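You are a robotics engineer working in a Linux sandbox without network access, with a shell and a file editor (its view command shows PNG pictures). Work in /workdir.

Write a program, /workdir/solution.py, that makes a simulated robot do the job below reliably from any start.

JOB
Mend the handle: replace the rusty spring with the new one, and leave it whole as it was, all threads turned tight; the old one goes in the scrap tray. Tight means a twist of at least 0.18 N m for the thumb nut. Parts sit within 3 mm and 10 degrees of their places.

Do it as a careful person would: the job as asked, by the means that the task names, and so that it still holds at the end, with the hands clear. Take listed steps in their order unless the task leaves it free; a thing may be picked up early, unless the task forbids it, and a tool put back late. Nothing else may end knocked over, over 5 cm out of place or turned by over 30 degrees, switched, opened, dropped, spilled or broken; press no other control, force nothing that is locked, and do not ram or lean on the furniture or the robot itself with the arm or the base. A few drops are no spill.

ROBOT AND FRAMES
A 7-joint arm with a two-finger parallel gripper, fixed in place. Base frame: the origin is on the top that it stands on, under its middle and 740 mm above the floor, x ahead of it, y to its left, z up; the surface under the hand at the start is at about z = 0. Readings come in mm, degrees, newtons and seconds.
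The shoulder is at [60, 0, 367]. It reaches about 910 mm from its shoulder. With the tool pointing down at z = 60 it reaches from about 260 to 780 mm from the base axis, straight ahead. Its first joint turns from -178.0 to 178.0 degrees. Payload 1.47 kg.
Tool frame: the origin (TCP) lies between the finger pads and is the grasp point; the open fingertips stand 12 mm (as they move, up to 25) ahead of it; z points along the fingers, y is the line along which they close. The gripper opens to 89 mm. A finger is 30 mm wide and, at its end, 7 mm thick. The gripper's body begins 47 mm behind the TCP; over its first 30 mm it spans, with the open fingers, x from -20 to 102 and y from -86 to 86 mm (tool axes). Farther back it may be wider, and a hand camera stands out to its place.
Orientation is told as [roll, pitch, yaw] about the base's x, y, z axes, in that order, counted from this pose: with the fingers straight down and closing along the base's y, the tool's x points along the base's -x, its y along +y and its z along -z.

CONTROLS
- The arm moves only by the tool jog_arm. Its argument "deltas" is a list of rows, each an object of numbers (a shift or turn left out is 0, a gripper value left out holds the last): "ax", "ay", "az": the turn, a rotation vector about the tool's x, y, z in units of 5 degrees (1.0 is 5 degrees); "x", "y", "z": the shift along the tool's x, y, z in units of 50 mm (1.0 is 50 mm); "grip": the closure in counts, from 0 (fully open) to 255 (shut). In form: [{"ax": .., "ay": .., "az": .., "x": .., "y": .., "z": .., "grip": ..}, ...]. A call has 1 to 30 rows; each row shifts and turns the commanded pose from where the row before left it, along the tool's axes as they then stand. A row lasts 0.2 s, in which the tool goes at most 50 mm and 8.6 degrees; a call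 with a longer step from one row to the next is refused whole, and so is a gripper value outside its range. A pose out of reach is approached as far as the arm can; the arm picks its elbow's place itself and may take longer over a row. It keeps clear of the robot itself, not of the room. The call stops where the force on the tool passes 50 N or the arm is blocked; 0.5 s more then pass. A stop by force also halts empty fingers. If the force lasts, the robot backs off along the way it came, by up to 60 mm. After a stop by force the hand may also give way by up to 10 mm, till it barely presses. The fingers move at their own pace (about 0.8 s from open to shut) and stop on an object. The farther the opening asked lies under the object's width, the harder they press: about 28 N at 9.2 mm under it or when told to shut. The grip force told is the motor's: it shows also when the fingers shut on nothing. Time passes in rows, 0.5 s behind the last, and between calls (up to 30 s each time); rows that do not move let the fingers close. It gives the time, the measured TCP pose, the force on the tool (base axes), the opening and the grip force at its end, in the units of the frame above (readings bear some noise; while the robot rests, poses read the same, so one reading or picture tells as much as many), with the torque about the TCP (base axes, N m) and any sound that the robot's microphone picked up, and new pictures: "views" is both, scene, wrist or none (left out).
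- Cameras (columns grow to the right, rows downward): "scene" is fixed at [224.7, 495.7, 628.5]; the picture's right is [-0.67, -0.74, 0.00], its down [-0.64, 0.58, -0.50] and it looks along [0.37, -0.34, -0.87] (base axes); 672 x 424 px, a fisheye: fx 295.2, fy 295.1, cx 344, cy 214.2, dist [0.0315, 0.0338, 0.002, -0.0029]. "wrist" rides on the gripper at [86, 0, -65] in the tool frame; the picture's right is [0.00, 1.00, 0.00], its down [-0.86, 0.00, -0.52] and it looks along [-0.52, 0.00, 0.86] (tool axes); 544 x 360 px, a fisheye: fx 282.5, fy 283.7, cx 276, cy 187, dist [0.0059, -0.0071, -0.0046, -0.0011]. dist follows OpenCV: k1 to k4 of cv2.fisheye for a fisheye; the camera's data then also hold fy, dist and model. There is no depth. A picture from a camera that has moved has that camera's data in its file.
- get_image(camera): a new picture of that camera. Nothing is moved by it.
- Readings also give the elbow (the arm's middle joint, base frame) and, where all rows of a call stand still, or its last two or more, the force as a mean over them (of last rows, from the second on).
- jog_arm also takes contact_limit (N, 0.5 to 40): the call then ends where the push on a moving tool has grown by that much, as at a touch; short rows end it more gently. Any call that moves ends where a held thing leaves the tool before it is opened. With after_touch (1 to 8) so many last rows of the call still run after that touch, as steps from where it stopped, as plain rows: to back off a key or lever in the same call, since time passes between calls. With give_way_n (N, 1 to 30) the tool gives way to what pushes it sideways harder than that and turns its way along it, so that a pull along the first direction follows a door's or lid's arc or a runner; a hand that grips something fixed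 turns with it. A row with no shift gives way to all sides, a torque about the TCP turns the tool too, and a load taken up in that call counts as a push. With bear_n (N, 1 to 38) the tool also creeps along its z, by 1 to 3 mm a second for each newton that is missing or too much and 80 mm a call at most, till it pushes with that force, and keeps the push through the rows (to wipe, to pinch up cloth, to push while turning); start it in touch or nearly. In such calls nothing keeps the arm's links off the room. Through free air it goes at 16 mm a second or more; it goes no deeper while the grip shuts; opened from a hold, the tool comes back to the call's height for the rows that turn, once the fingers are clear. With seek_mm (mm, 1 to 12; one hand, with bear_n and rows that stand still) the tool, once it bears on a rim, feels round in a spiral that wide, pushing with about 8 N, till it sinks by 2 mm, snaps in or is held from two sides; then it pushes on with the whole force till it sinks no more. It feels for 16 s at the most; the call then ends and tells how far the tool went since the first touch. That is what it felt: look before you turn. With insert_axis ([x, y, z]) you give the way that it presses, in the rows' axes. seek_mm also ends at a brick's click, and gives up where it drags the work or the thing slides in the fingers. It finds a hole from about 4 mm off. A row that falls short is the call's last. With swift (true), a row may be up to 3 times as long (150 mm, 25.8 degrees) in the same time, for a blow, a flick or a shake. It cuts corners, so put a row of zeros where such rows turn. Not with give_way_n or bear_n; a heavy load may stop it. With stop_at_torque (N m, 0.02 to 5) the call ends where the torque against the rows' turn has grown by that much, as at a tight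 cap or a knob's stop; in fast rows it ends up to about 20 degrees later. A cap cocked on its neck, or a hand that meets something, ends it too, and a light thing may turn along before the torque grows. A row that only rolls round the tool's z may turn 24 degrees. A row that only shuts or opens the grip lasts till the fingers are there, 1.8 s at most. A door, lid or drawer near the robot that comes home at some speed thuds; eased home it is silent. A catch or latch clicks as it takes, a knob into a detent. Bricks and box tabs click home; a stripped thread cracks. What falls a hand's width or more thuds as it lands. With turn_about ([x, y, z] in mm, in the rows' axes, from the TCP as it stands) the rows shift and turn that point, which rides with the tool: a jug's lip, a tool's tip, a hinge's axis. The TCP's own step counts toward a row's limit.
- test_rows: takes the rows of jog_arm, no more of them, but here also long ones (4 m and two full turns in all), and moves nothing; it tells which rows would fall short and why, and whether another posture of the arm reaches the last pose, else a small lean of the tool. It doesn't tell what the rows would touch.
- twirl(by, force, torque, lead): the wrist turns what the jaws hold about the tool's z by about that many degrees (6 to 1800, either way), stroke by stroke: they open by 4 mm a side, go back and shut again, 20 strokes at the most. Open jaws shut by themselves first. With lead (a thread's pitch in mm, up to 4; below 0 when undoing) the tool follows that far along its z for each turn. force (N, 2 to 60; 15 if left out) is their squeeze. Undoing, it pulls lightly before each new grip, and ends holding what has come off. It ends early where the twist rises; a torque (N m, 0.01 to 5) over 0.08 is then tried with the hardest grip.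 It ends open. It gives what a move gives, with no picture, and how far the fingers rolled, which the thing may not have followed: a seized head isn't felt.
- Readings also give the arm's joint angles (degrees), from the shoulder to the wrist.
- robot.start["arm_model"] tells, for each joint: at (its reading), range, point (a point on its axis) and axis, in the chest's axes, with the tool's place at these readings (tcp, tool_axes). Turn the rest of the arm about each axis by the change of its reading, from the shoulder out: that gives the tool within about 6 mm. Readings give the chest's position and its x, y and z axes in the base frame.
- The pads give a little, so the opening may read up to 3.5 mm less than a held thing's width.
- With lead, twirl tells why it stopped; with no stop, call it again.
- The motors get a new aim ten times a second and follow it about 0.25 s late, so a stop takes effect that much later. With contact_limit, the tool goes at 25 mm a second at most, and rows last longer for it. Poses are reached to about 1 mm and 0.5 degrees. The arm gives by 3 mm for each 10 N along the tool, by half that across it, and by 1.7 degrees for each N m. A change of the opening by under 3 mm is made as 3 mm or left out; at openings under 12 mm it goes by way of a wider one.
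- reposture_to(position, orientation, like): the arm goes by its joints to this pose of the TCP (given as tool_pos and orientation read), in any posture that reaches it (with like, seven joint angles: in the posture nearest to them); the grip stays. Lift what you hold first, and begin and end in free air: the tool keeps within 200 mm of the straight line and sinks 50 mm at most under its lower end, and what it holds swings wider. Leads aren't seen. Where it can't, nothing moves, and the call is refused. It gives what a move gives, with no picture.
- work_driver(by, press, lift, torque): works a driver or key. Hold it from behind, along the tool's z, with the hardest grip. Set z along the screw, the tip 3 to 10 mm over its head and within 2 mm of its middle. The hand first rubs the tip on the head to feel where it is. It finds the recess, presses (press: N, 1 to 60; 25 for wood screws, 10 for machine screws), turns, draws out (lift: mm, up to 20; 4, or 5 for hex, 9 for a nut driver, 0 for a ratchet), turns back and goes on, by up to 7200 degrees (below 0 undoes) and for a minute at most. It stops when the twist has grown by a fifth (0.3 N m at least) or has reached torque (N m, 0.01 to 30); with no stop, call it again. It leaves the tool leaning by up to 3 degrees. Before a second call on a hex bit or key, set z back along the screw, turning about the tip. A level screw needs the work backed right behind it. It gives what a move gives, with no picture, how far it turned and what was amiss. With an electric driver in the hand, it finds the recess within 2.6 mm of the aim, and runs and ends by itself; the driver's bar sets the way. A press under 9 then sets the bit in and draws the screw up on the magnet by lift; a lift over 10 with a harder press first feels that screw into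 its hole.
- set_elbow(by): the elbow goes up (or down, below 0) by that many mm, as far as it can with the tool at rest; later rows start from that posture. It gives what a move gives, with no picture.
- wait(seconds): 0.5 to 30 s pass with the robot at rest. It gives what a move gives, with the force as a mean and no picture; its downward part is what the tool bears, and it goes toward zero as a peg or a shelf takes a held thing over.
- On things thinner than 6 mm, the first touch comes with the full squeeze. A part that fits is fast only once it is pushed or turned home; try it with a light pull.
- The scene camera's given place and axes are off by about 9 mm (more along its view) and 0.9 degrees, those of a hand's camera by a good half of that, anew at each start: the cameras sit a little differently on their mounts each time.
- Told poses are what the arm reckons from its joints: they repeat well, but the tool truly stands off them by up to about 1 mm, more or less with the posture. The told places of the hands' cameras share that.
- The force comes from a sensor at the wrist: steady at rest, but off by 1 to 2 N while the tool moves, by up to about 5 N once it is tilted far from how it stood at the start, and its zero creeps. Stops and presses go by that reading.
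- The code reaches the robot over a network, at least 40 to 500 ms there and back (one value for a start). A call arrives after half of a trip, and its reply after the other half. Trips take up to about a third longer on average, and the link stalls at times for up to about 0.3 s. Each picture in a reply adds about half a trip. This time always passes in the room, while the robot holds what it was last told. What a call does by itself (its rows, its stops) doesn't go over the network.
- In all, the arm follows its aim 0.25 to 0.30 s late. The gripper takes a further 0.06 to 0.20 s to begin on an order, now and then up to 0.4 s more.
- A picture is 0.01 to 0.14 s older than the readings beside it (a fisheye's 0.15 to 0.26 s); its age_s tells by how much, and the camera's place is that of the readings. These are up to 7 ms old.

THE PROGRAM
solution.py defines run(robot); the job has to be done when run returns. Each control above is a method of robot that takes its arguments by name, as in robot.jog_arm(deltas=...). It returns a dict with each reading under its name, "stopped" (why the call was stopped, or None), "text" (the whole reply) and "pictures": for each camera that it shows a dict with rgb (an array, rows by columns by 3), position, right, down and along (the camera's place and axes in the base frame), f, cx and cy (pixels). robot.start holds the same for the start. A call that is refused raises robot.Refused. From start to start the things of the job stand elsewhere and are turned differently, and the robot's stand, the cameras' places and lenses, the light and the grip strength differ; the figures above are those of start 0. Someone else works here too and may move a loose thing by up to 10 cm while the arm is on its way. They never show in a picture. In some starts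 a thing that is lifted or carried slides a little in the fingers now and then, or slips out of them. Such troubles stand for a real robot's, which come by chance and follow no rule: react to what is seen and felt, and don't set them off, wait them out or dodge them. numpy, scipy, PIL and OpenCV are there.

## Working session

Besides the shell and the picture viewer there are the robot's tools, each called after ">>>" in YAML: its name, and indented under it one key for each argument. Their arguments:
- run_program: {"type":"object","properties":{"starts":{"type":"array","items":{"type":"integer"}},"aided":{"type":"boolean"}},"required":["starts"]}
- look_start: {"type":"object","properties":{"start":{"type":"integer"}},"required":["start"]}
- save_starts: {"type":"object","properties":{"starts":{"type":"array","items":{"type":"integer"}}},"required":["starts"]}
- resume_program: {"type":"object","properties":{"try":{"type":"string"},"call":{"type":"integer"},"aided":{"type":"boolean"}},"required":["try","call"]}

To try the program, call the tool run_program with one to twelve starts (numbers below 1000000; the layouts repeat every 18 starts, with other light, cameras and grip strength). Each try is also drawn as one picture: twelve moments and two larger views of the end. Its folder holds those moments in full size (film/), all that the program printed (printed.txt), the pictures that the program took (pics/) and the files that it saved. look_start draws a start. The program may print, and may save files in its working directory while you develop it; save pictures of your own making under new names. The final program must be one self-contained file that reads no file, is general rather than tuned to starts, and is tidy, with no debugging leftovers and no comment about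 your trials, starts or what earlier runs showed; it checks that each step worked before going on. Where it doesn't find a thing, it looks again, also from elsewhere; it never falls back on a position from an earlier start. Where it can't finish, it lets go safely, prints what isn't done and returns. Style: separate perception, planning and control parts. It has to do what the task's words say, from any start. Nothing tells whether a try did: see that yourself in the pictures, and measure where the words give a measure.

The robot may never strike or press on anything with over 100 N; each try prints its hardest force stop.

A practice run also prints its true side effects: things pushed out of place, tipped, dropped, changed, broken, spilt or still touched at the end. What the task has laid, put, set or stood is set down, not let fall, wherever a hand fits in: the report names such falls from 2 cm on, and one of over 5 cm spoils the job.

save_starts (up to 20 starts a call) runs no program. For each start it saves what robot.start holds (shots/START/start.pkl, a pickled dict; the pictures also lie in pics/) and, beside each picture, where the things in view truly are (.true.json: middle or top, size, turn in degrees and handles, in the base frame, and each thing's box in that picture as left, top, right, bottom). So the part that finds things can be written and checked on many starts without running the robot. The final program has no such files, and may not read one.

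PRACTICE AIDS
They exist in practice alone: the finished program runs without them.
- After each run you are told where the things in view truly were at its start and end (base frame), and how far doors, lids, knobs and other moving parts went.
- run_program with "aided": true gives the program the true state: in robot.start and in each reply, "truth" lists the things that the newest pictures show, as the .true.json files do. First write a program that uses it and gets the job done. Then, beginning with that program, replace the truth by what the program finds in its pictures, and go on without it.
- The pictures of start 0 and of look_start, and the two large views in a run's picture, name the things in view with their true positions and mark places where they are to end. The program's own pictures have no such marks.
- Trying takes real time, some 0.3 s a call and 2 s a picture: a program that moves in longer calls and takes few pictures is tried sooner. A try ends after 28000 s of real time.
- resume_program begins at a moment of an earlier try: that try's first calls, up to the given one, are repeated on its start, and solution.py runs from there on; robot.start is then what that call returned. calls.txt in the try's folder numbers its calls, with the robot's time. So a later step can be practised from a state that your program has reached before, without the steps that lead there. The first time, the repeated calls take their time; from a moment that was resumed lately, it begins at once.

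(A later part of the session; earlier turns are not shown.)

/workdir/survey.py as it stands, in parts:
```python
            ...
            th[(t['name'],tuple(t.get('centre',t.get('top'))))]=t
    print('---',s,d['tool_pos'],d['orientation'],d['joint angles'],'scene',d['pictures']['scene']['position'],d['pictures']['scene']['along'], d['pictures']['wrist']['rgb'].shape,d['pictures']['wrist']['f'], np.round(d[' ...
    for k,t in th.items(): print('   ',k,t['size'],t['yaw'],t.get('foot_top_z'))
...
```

View /workdir/pics/all_w0.png

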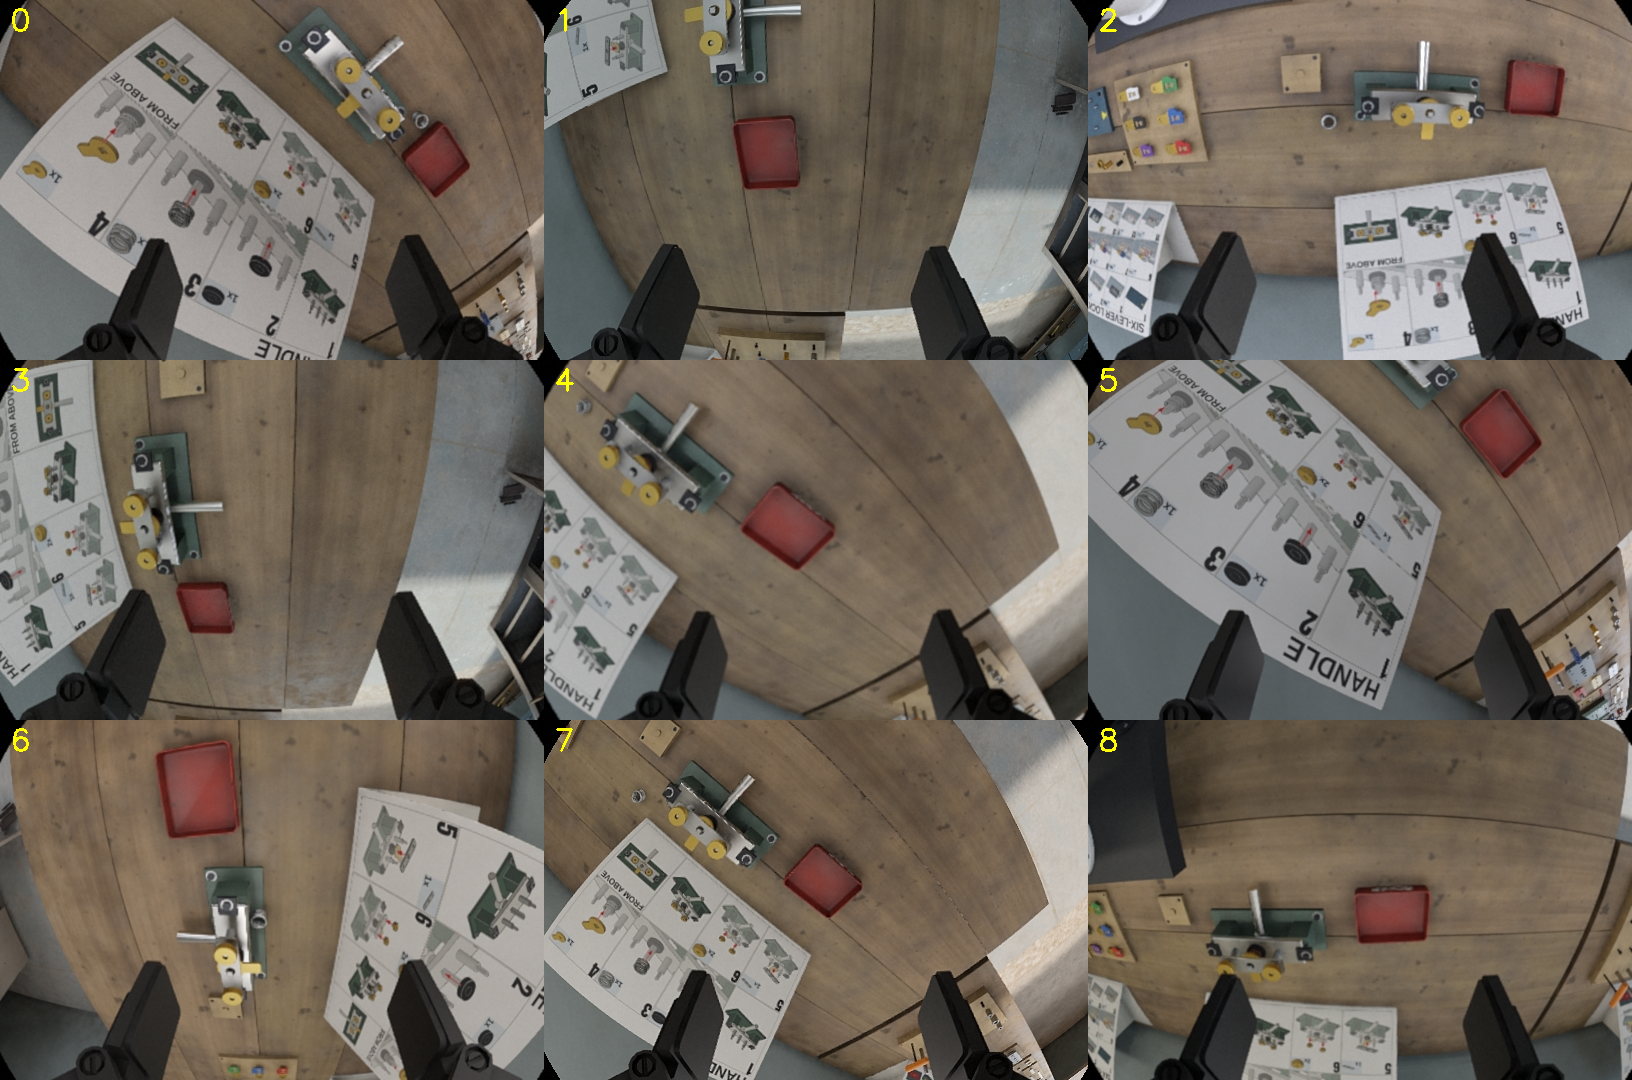

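View /workdir/pics/all_w1.png

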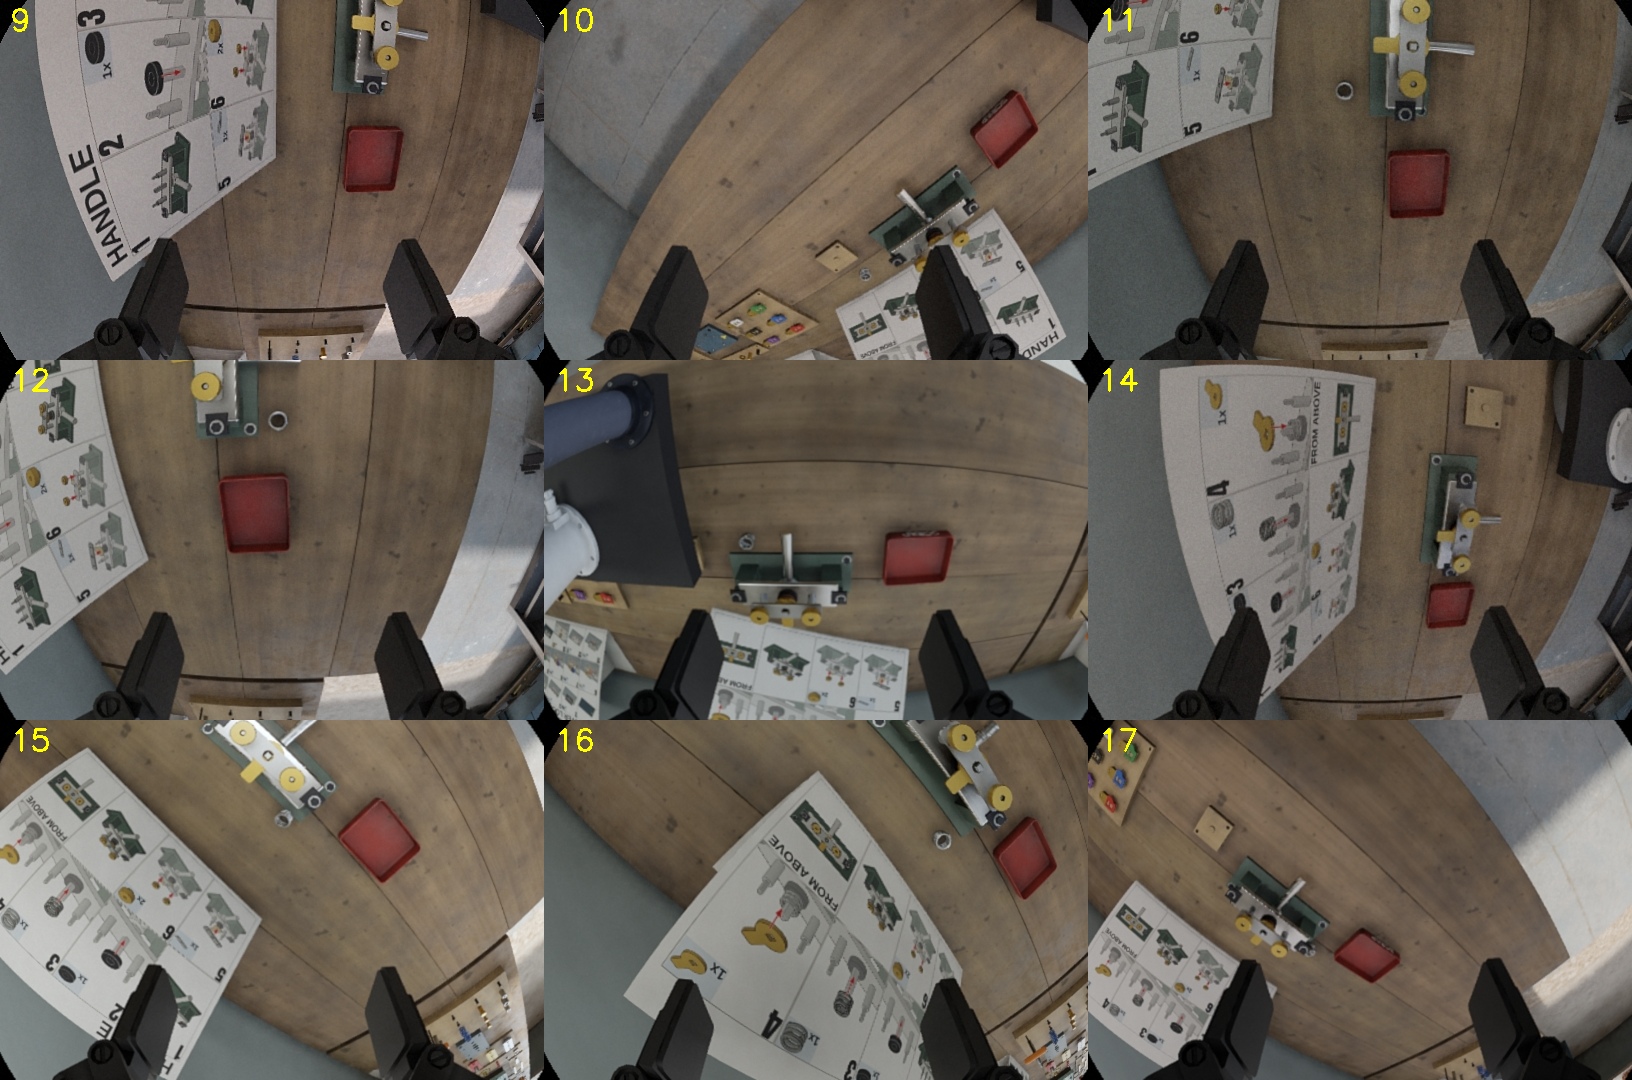

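View /workdir/pics/all_s0.png

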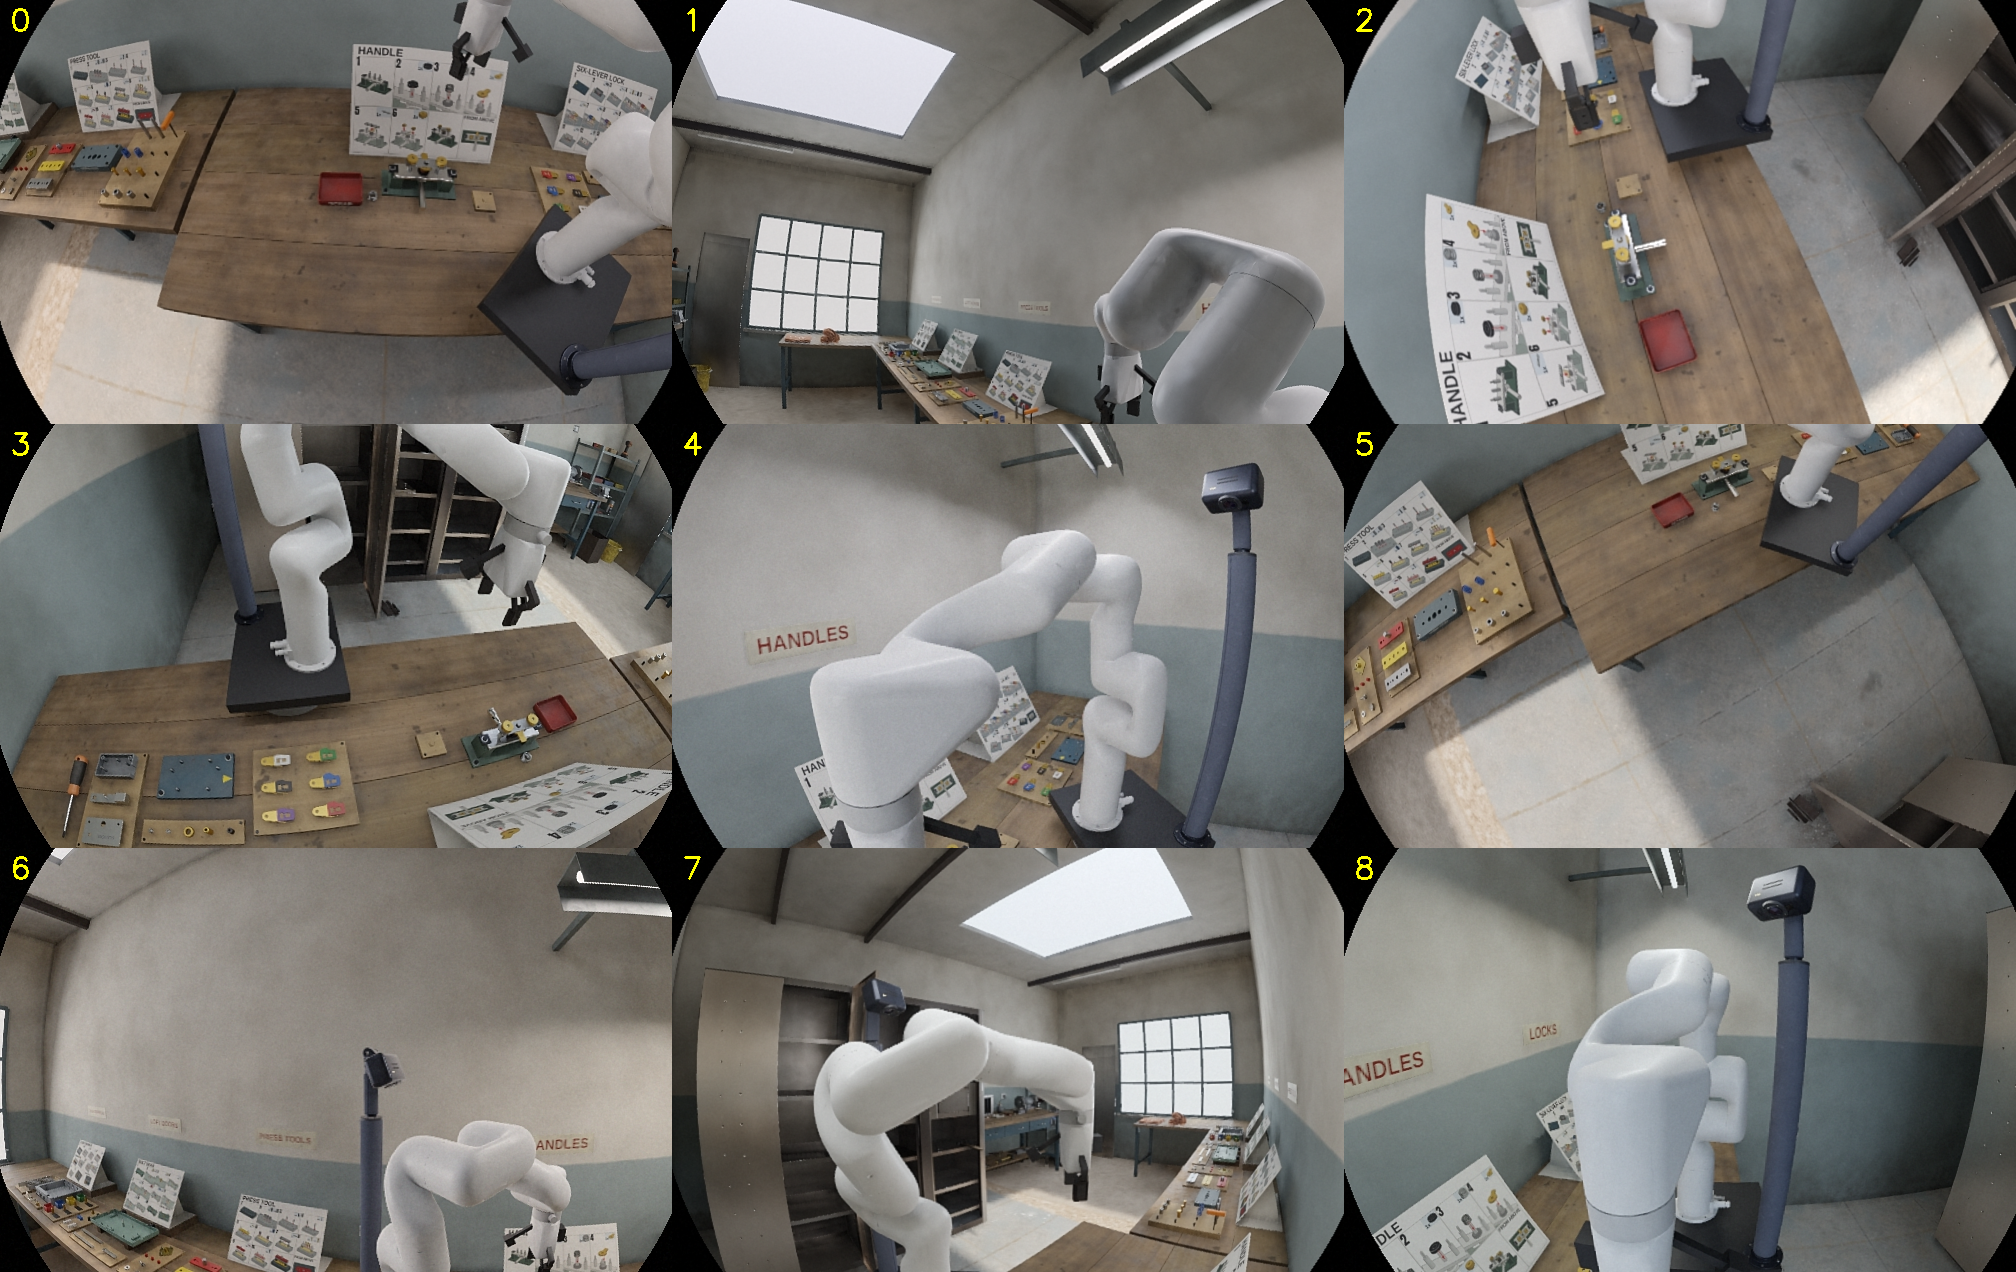

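```bash
cd /workdir; mkdir -p dev; cat > dev/base.py <<'E'
import numpy as np, cv2, pickle
from scipy.spatial.transform import Rotation as Rot
DOWN=np.diag([-1.,1.,-1.])
def rot_of(o): return Rot.from_euler('xyz',o,degrees=True).as_matrix()@DOWN
def ori_of(R): return Rot.from_matrix(R@DOWN).as_euler('xyz',degrees=True)
def Rz(a): return Rot.from_euler('z',a,degrees=True).as_matrix()
def Ry(a): return Rot.from_euler('y',a,degrees=True).as_matrix()
def Rx(a): return Rot.from_euler('x',a,degrees=True).as_matrix()
class Arm:
    def __init__(s,robot):
        s.r=robot; s.last=robot.start; s.sync(); s.log=[]
    def sync(s):
        s.p=np.array(s.last['tool_pos'],float); s.R=rot_of(s.last['orientation'])
    def rows(s,p,R,step=40,turn=8):
        rv=Rot.from_matrix(s.R.T@R).as_rotvec(); n=max(1,int(np.ceil(max(np.linalg.norm(p-s.p)/step,np.degrees(np.linalg.norm(rv))/turn))))
        out=[]; Rc=s.R
        for i in range(n):
            d=Rc.T@(p-s.p)/n/50; a=np.degrees(rv)/n/5
            out.append(dict(x=d[0],y=d[1],z=d[2],ax=a[0],ay=a[1],az=a[2])); Rc=Rc@Rot.from_rotvec(rv/n).as_matrix()
        return [{k:float(v) for k,v in r.items()} for r in out]
    def go(s,p,R=None,step=40,turn=8,grip=None,**kw):
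        R=s.R if R is None else R; p=np.array(p,float)
        rows=s.rows(p,R,step,turn)
        if grip is not None: rows[0]['grip']=grip
        for i in range(0,len(rows),30):
            s.last=s.r.jog_arm(deltas=rows[i:i+30],**kw)
            if s.last['stopped']: print('STOP',s.last['stopped']); s.sync(); return s.last
        s.p,s.R=p,R
        print('go',np.round(p,1),np.round(ori_of(R),1),'->',s.last['tool_pos'],s.last['orientation'],s.last['joint angles'],s.last['contact_force'])
        return s.last
    def pic(s):
        s.last2=s.r.get_image(camera='wrist'); s.log.append(s.last2); return s.last2
    def save(s): pickle.dump(s.log,open('log.pkl','wb'))
E
cat dev/base.py > solution.py; cat >> solution.py <<'E'
def run(robot):
    a=Arm(robot)
    print(robot.start['truth'])
    T={t['name']:t for t in robot.start['truth']} if isinstance(robot.start['truth'],list) else {t['name']:t for t in robot.start['truth']['things']}
    b=T['bridge plate']; O=np.array([b['centre'][0],b['centre'][1],0.]); yaw=b['yaw']; A=Rz(yaw)
    def view(target,az,el,dist):
        # camera looks at target (assembly frame), looking toward azimuth az, el below horizontal
        R=A@Rz(az)@Ry(el-59)@DOWN
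        al=R@np.array([-0.5157,0,0.8567]); cam=O+A@np.array(target)-al*dist
        p=cam-R@np.array([86,0,-65.])
        a.go(p,R); print(a.pic()['text'][:0])
    view([0,0,80],90,75,260)
    view([0,0,80],90,90,150)
    view([0,0,80],90,59,170)
    view([0,0,70],90,35,200)
    view([0,230,130],90,40,300)
    view([0,0,80],45,45,190)
    view([0,0,80],0,45,200)
    view([0,0,80],-20,75,170)
    view([170,-30,10],60,70,200)
    view([0,0,80],135,45,220)
    view([-205,-35,0],100,70,220)
    a.save()
E
```

```text
(no output)
```

>>> run_program:
  starts: [2]
  aided: true

```text
start 2: the program ran to its end; ended at 22 s after 22 calls; force stops 0; side effects: none; picture: runs/003_start2/film.png
truly, at the start (base frame, mm): new spring middle [322.0, 250.0, 8.0], turned -151.0 degrees; latch tongue middle [293.0, 390.0, 87.0], turned -90.0 degrees; bridge plate middle [283.0, 390.0, 92.0], turned -90.0 degrees; thumb nut middle [283.0, 426.0, 102.0], turned -90.0 degrees; thumb nut middle [283.0, 354.0, 102.0], turned -90.0 degrees; handle scrap top [248.0, 595.0, 4.0], turned -87.0 degrees; handle leaflet middle [530.0, 475.0, 133.0], turned -81.0 degrees
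truly, at the end (base frame, mm): spring seat middle [283.0, 390.0, 65.0], turned -90.0 degrees; new spring middle [322.0, 250.0, 8.0], turned -151.0 degrees; latch tongue middle [293.0, 390.0, 87.0], turned -90.0 degrees; bridge plate middle [283.0, 390.0, 92.0], turned -90.0 degrees; thumb nut middle [283.0, 426.0, 102.0], turned -90.0 degrees; thumb nut middle [283.0, 354.0, 102.0], turned -90.0 degrees; rusty spring middle [283.0, 390.0, 77.0], turned -90.0 degrees; handle scrap top [248.0, 595.0, 4.0], turned -87.0 degrees; scrap tray middle [248.0, 595.0, 12.0], turned -87.0 degrees; handle leaflet middle [530.0, 475.0, 133.0], turned -81.0 degrees
: [322.0, 250.0, 8.0], 'size': [24.0, 24.0, 16.0], 'yaw': -151.0, 'tilt': 0, 'foot_top_z': [0.0, 16.0]}, {'name': 'latch tongue', 'centre': [293.0, 390.0, 87.0], 'size': [36.0, 56.0, 4.0], 'yaw': -90.0, 'tilt': 0, 'foot_top_z': [85.0, 89.0]}, {'name': 'bridge plate', 'centre': [283.0, 390.0, 92.0], 'size': [102.0, 26.0, 4.0], 'yaw': -90.0, 'tilt': 0, 'foot_top_z': [90.0, 94.0]}, {'name': 'thumb nut', 'centre': [283.0, 426.0, 102.0], 'size': [27.0, 27.0, 15.0], 'yaw': -90.0, 'tilt': 0, 'foot_top_z': [94.0, 109.0]}, {'name': 'thumb nut', 'centre': [283.0, 354.0, 102.0], 'size': [27.0, 27.0, 15.0], 'yaw': -90.0, 'tilt': 0, 'foot_top_z': [94.0, 109.0]}, {'name': 'handle scrap', 'top': [248.0, 595.0, 4.0], 'size': [104.0, 84.0], 'yaw': -87.0}, {'name': 'handle leaflet', 'centre': [530.0, 475.0, 133.0], 'size': [420.0, 193.0, 265.0], 'yaw': -81.0, 'tilt': 0, 'foot_top_z': [0.0, 265.0]}]
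go [280.3 390.  244.9] [ 0. 16.  0.] -> [280.4, 390.7, 244.2] [-0.1, 16.2, 0.1] [47.7, 8.8, 7.1, 119.9, 13.7, 61.7, -132.9] [0.7, 0.7, -0.2]

go [323.1 390.  130. ] [ 0. 31.  0.] -> [323.2, 390.4, 130.4] [0.1, 31.1, 0.1] [39.8, 33.1, 7.4, 106.7, 20.3, 64.1, -146.1] [0.8, 1.5, -0.7]

go [281.3 390.  160.6] [0. 0. 0.] -> [281.6, 390.2, 161.0] [0.1, -0.3, -0.1] [56.6, 11.8, 3.9, 133.0, -1.7, 35.0, -118.1] [0.0, -0.2, 0.0]

go [224.1 390.  160.2] [  0. -24.   0.] -> [224.3, 390.1, 160.2] [0.0, -24.0, 0.0] [73.7, 7.4, 0.4, 141.4, -46.0, 33.1, -66.3] [-0.8, -1.3, 0.8]

go [385.5 390.  289.2] [  0. -19.   0.] -> [385.8, 389.6, 289.7] [0.2, -19.0, 0.1] [60.4, 2.6, -5.3, 124.2, -22.0, 44.0, -110.4] [-0.5, -1.1, 0.9]

go [258.1 414.9 172. ] [  0. -14. -45.] -> [258.2, 415.4, 172.3] [-0.1, -14.1, -45.2] [74.6, 15.8, -5.4, 124.1, -15.5, 47.2, -54.2] [-0.3, -0.6, 0.5]

go [283.  432.4 179. ] [ -0. -14. -90.] -> [284.1, 433.2, 179.5] [0.2, -13.9, -90.0] [74.9, 23.7, -10.7, 110.1, -2.1, 59.0, -24.2] [0.3, 0.0, 0.1]

go [275.9 370.6 158. ] [   0.   16. -110.] -> [276.4, 370.7, 158.1] [0.1, 16.0, -110.0] [69.5, 4.9, -8.1, 150.2, 17.8, 9.5, -25.7] [-0.5, -0.5, 0.0]

go [256.  218.3 117.7] [  0.  11. -30.] -> [256.8, 218.4, 117.7] [0.3, 11.0, -29.8] [52.9, -2.2, -8.2, 161.4, 24.7, 25.5, -128.3] [0.0, 0.7, -0.4]

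go [243.  350.  193.2] [  0. -14.  45.] -> [243.1, 350.5, 192.8] [-0.1, -13.8, 45.1] [59.4, -6.8, 3.6, 154.3, -11.7, 19.7, -151.6] [-0.7, -0.6, 0.3]

go [244.7 594.4 126.4] [-0. 11. 10.] -> [246.2, 595.0, 126.6] [-0.2, 11.1, 9.8] [66.0, 48.1, 5.1, 79.4, 6.7, 58.5, -124.0] [0.4, 0.5, -0.3]
```

```bash
cd /workdir; ls runs/003_start2 runs/003_start2/pics; cat runs/003_start2/calls.txt | head -8; cat > dev/mont.py <<'E'
import sys,cv2,numpy as np
def mont(files,out,cols=3,scale=1.0,crop=None):
    L=[]
    for f in files:
        im=cv2.imread(f) if isinstance(f,str) else f
        if crop: im=im[crop[1]:crop[3],crop[0]:crop[2]]
        im=cv2.resize(im,None,fx=scale,fy=scale,interpolation=cv2.INTER_CUBIC)
        if isinstance(f,str): cv2.putText(im,f.split('/')[-1][:3],(5,20),0,.6,(0,255,255),2)
        L.append(im)
    while len(L)%cols: L.append(np.zeros_like(L[0]))
    cv2.imwrite(out,np.vstack([np.hstack(L[i:i+cols]) for i in range(0,len(L),cols)]))
if __name__=='__main__':
    mont(sys.argv[4:],sys.argv[1],int(sys.argv[2]),float(sys.argv[3]))
E
F=(runs/003_start2/pics/*wrist.png); python3 dev/mont.py pics/m1.png 2 1.7 ${F[@]:1:4};  python3 dev/mont.py pics/m2.png 2 1.7 ${F[@]:6:4}; python3 dev/mont.py pics/m3.png 1 3 ${F[@]:5:1}
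```

```text
runs/003_start2:
calls.txt
film
film.png
log.pkl
pics
printed.txt
solution.py

runs/003_start2/pics:
000_scene.json
000_scene.png
000_wrist.json
000_wrist.png
002_wrist.json
002_wrist.png
004_wrist.json
004_wrist.png
006_wrist.json
006_wrist.png
009_wrist.json
009_wrist.png
011_wrist.json
011_wrist.png
013_wrist.json
013_wrist.png
016_wrist.json
016_wrist.png
018_wrist.json
018_wrist.png
020_wrist.json
020_wrist.png
023_wrist.json
023_wrist.png
025_wrist.json
025_wrist.png
1 1.4 s jog_arm
2 1.5 s get_image
3 3.1 s jog_arm
4 3.2 s get_image
5 4.7 s jog_arm
6 4.8 s get_image
7 6.4 s jog_arm
8 6.5 s get_image
```

View /workdir/pics/m1.png

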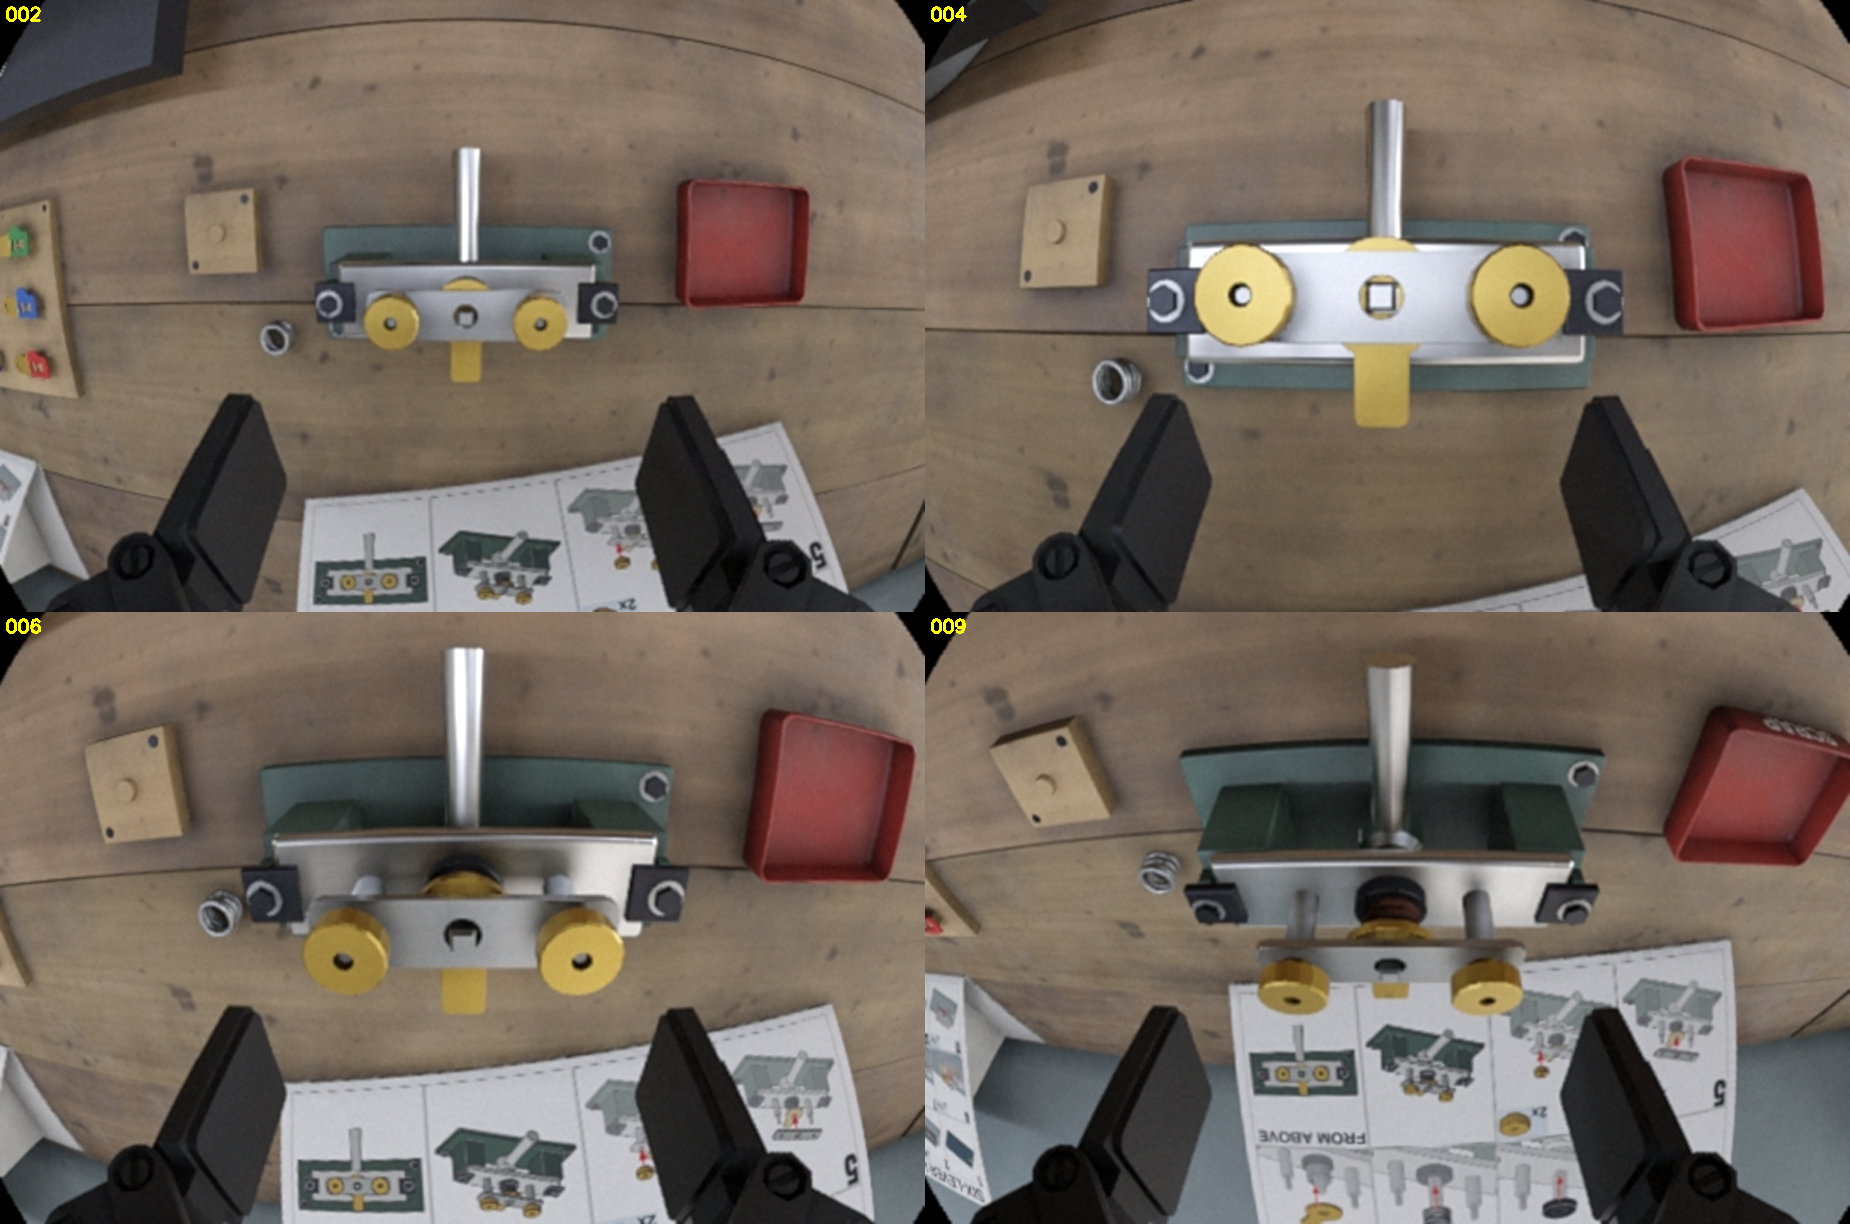

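View /workdir/pics/m2.png

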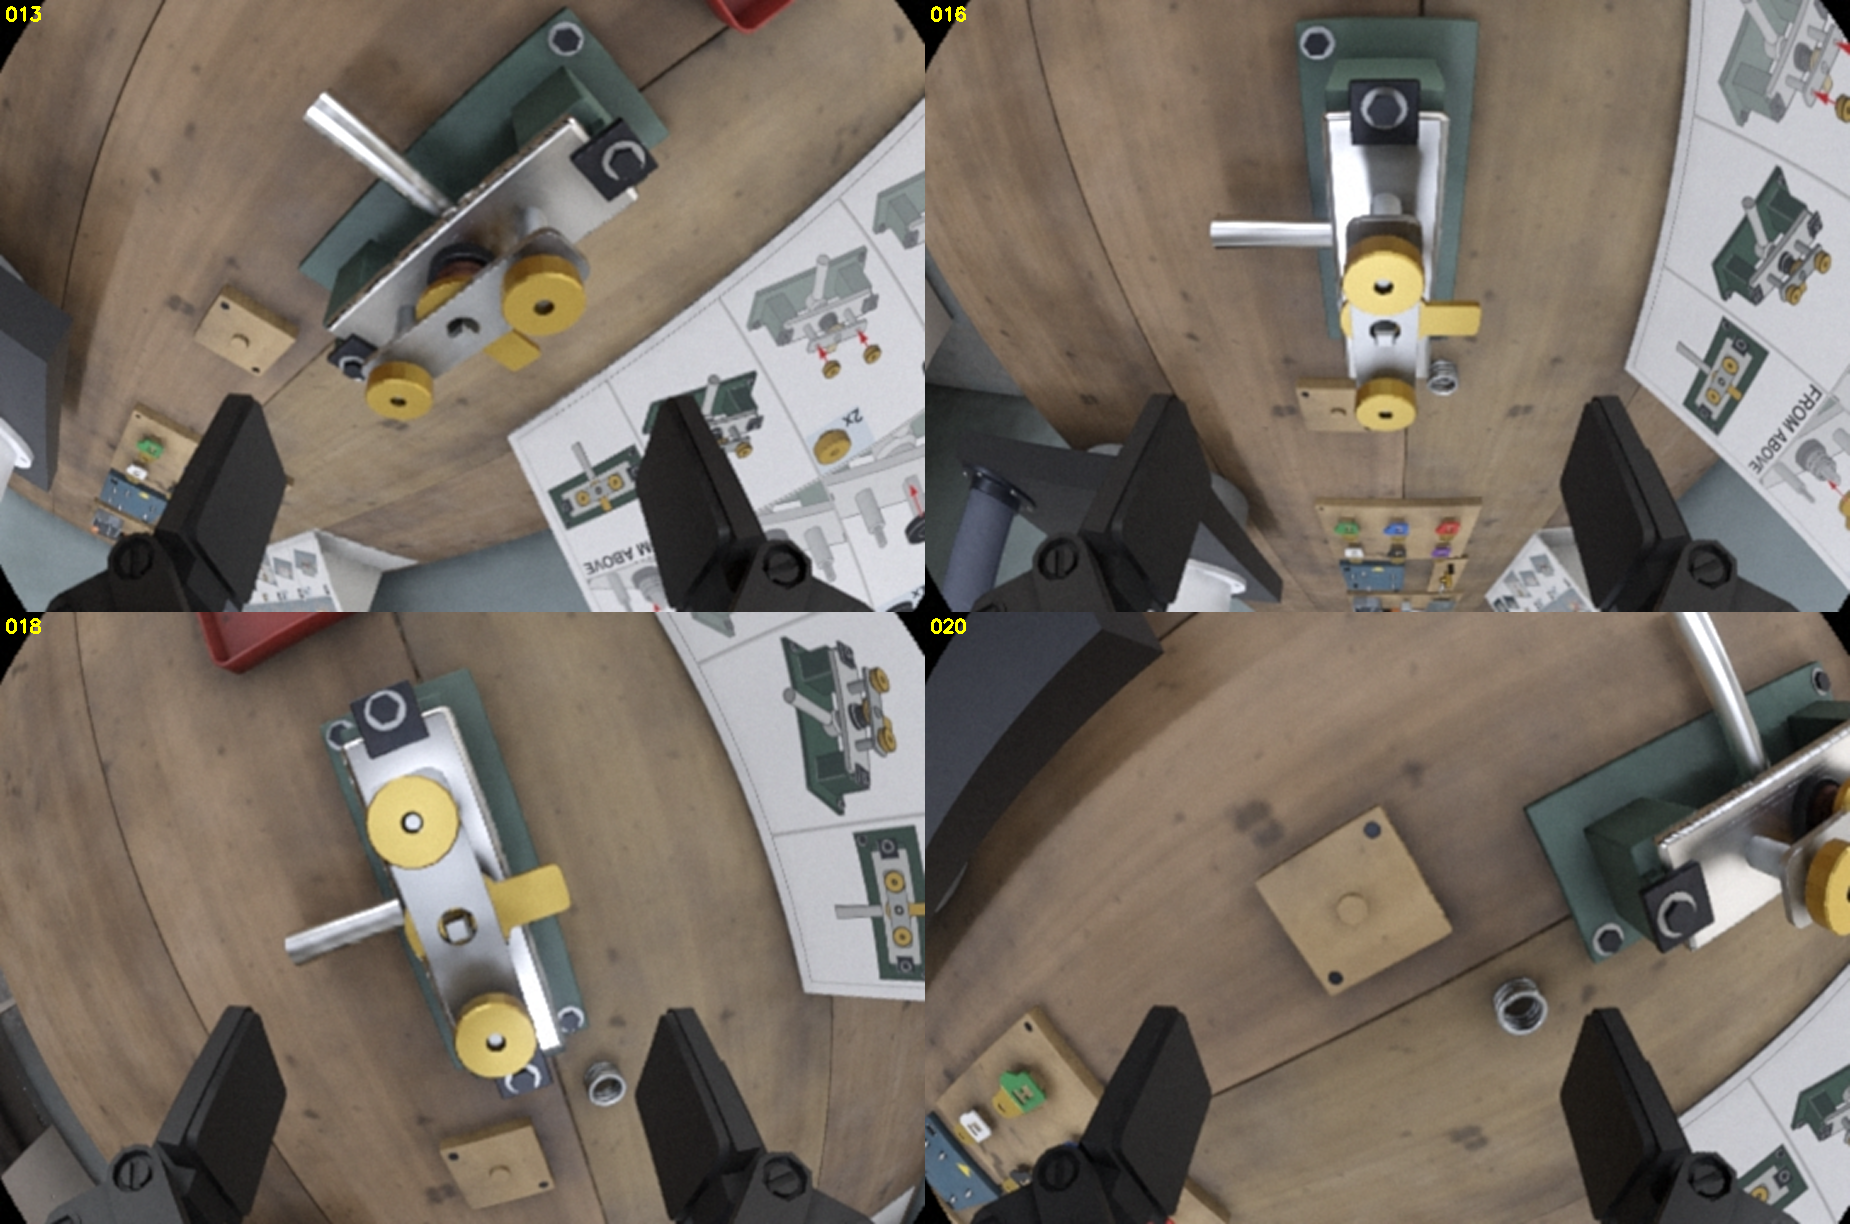

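```bash
cd /workdir; python3 -c "
import cv2
im=cv2.imread('runs/003_start2/pics/011_wrist.png')[::-1,::-1]
cv2.imwrite('pics/m3.png',cv2.resize(im[20:330,60:480],None,fx=3.5,fy=3.5,interpolation=cv2.INTER_CUBIC))"
```

```text
(no output)
```

View /workdir/pics/m3.png

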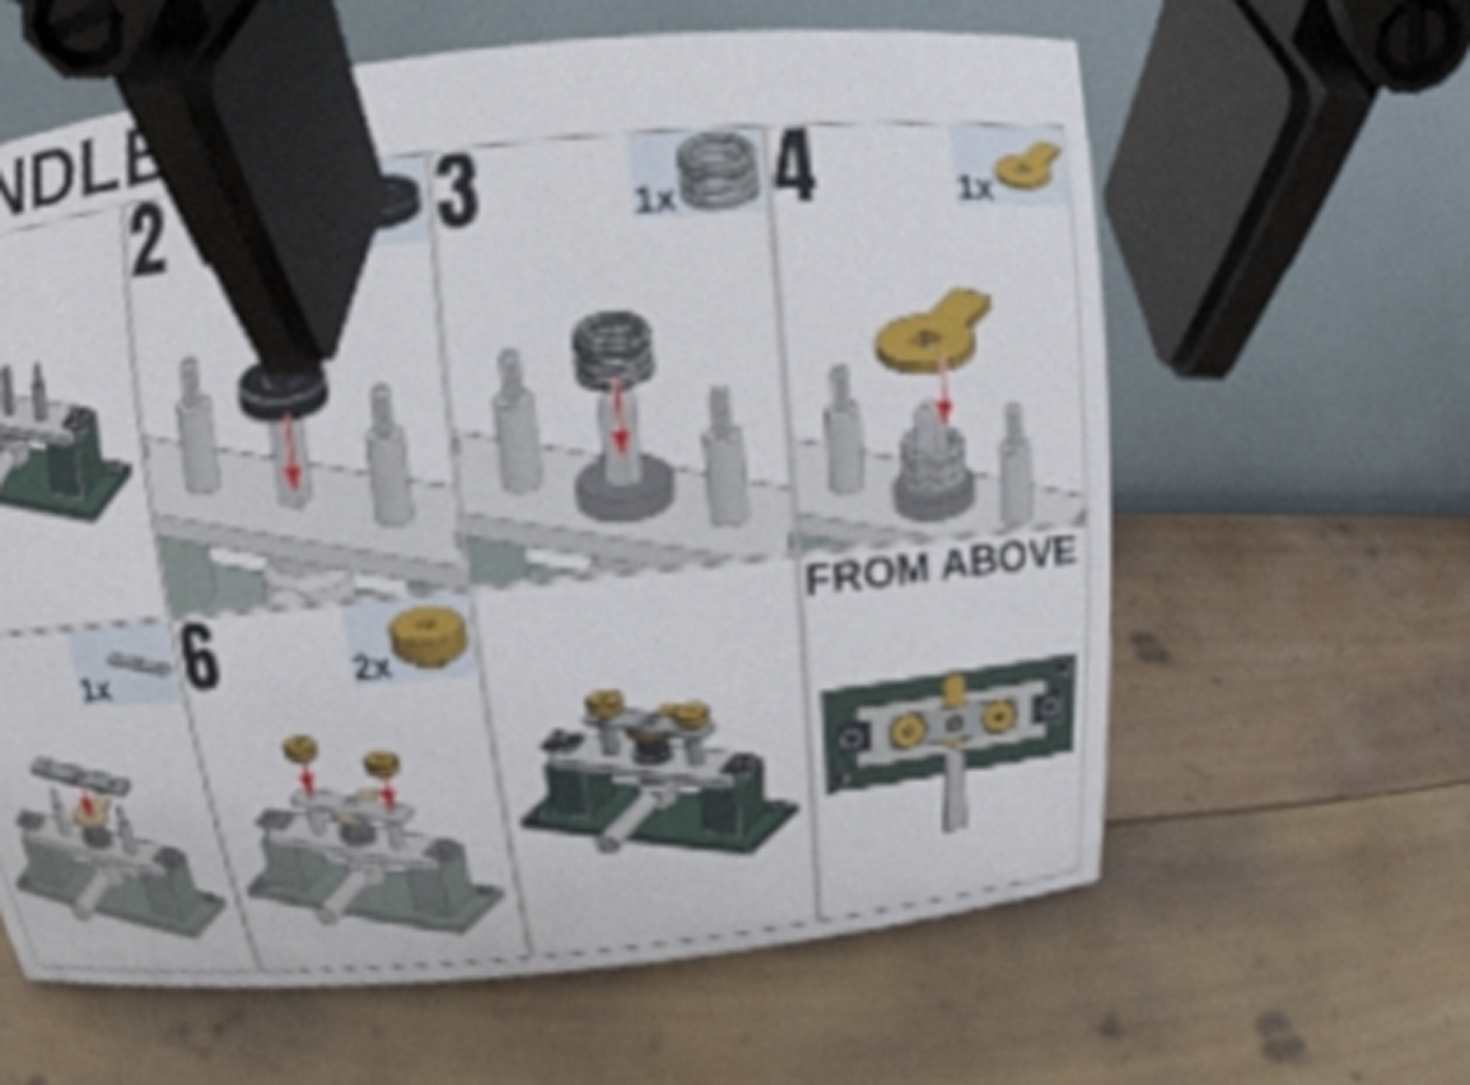

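```bash
cd /workdir; cat > dev/cam.py <<'E'
import numpy as np, cv2, json, pickle
from base import *
def project(c,P):
    P=np.asarray(P,float); M=np.array([c['right'],c['down'],c['along']])
    q=(P-np.array(c['position']))@M.T
    r=np.hypot(q[...,0],q[...,1])+1e-9; t=np.arctan2(r,q[...,2]); k=c['dist']; t2=t*t
    d=t*(1+t2*(k[0]+t2*(k[1]+t2*(k[2]+t2*k[3]))))/r
    return np.stack([c['cx']+c['f']*d*q[...,0],c['cy']+c['fy']*d*q[...,1]],-1)
def ortho(c,O,yaw,z,ur,vr,res):
    u=np.arange(ur[0],ur[1],res); v=np.arange(vr[1],vr[0],-res); U,V=np.meshgrid(u,v)
    P=np.stack([U,V,np.full_like(U,z)],-1)@Rz(yaw).T+np.array([O[0],O[1],0])
    px=project(c,P).astype(np.float32)
    return cv2.remap(c['rgb'],px[...,0],px[...,1],cv2.INTER_CUBIC)
def grid(im,ur,vr,res,step=10):
    im=im.copy(); ov=im.copy()
    for u in range(int(np.ceil(ur[0]/step))*step,int(ur[1]),step):
        x=int(round((u-ur[0])/res)); cv2.line(ov,(x,0),(x,im.shape[0]),(0,255,255),1); cv2.putText(im,str(u),(x-8,12),0,.35,(255,255,0),1)
    for v in range(int(np.ceil(vr[0]/step))*step,int(vr[1]),step):
        y=int(round((vr[1]-v)/res)); cv2.line(ov,(0,y),(im.shape[1],y),(0,255,255),1); cv2.putText(im,str(v),(0,y+4),0,.35,(255,255,0),1)
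    return cv2.addWeighted(im,.8,ov,.2,0)
E
cd dev; python3 - <<'E'
from cam import *
L=pickle.load(open('../runs/003_start2/log.pkl','rb'))
print(L[1].keys()); print(L[1]['text'])
c=L[1]['pictures']['wrist']
out=[]
for z,ur,vr,res in ((94,(-60,60),(-22,42),.1),(61,(-120,120),(-60,60),.2)):
    out.append(grid(ortho(c,(283,390),-90,z,ur,vr,res),ur,vr,res))
cv2.imwrite('../pics/m1.png',np.vstack(out)[:,:,::-1])
for l in L:
    c=l['pictures']['wrist']; R=rot_of(l['orientation']); print(np.round(R.T@(c['position']-np.array(l['tool_pos'])),2),np.round(R.T@c['along'],4),np.round(R.T@c['right'],4),c['age_s'])
E
```

```text
dict_keys(['stopped', 'text', 'taken', 'truth', 'pictures'])
takenTraceback (most recent call last):
  File "<stdin>", line 10, in <module>
KeyError: 'orientation'
```

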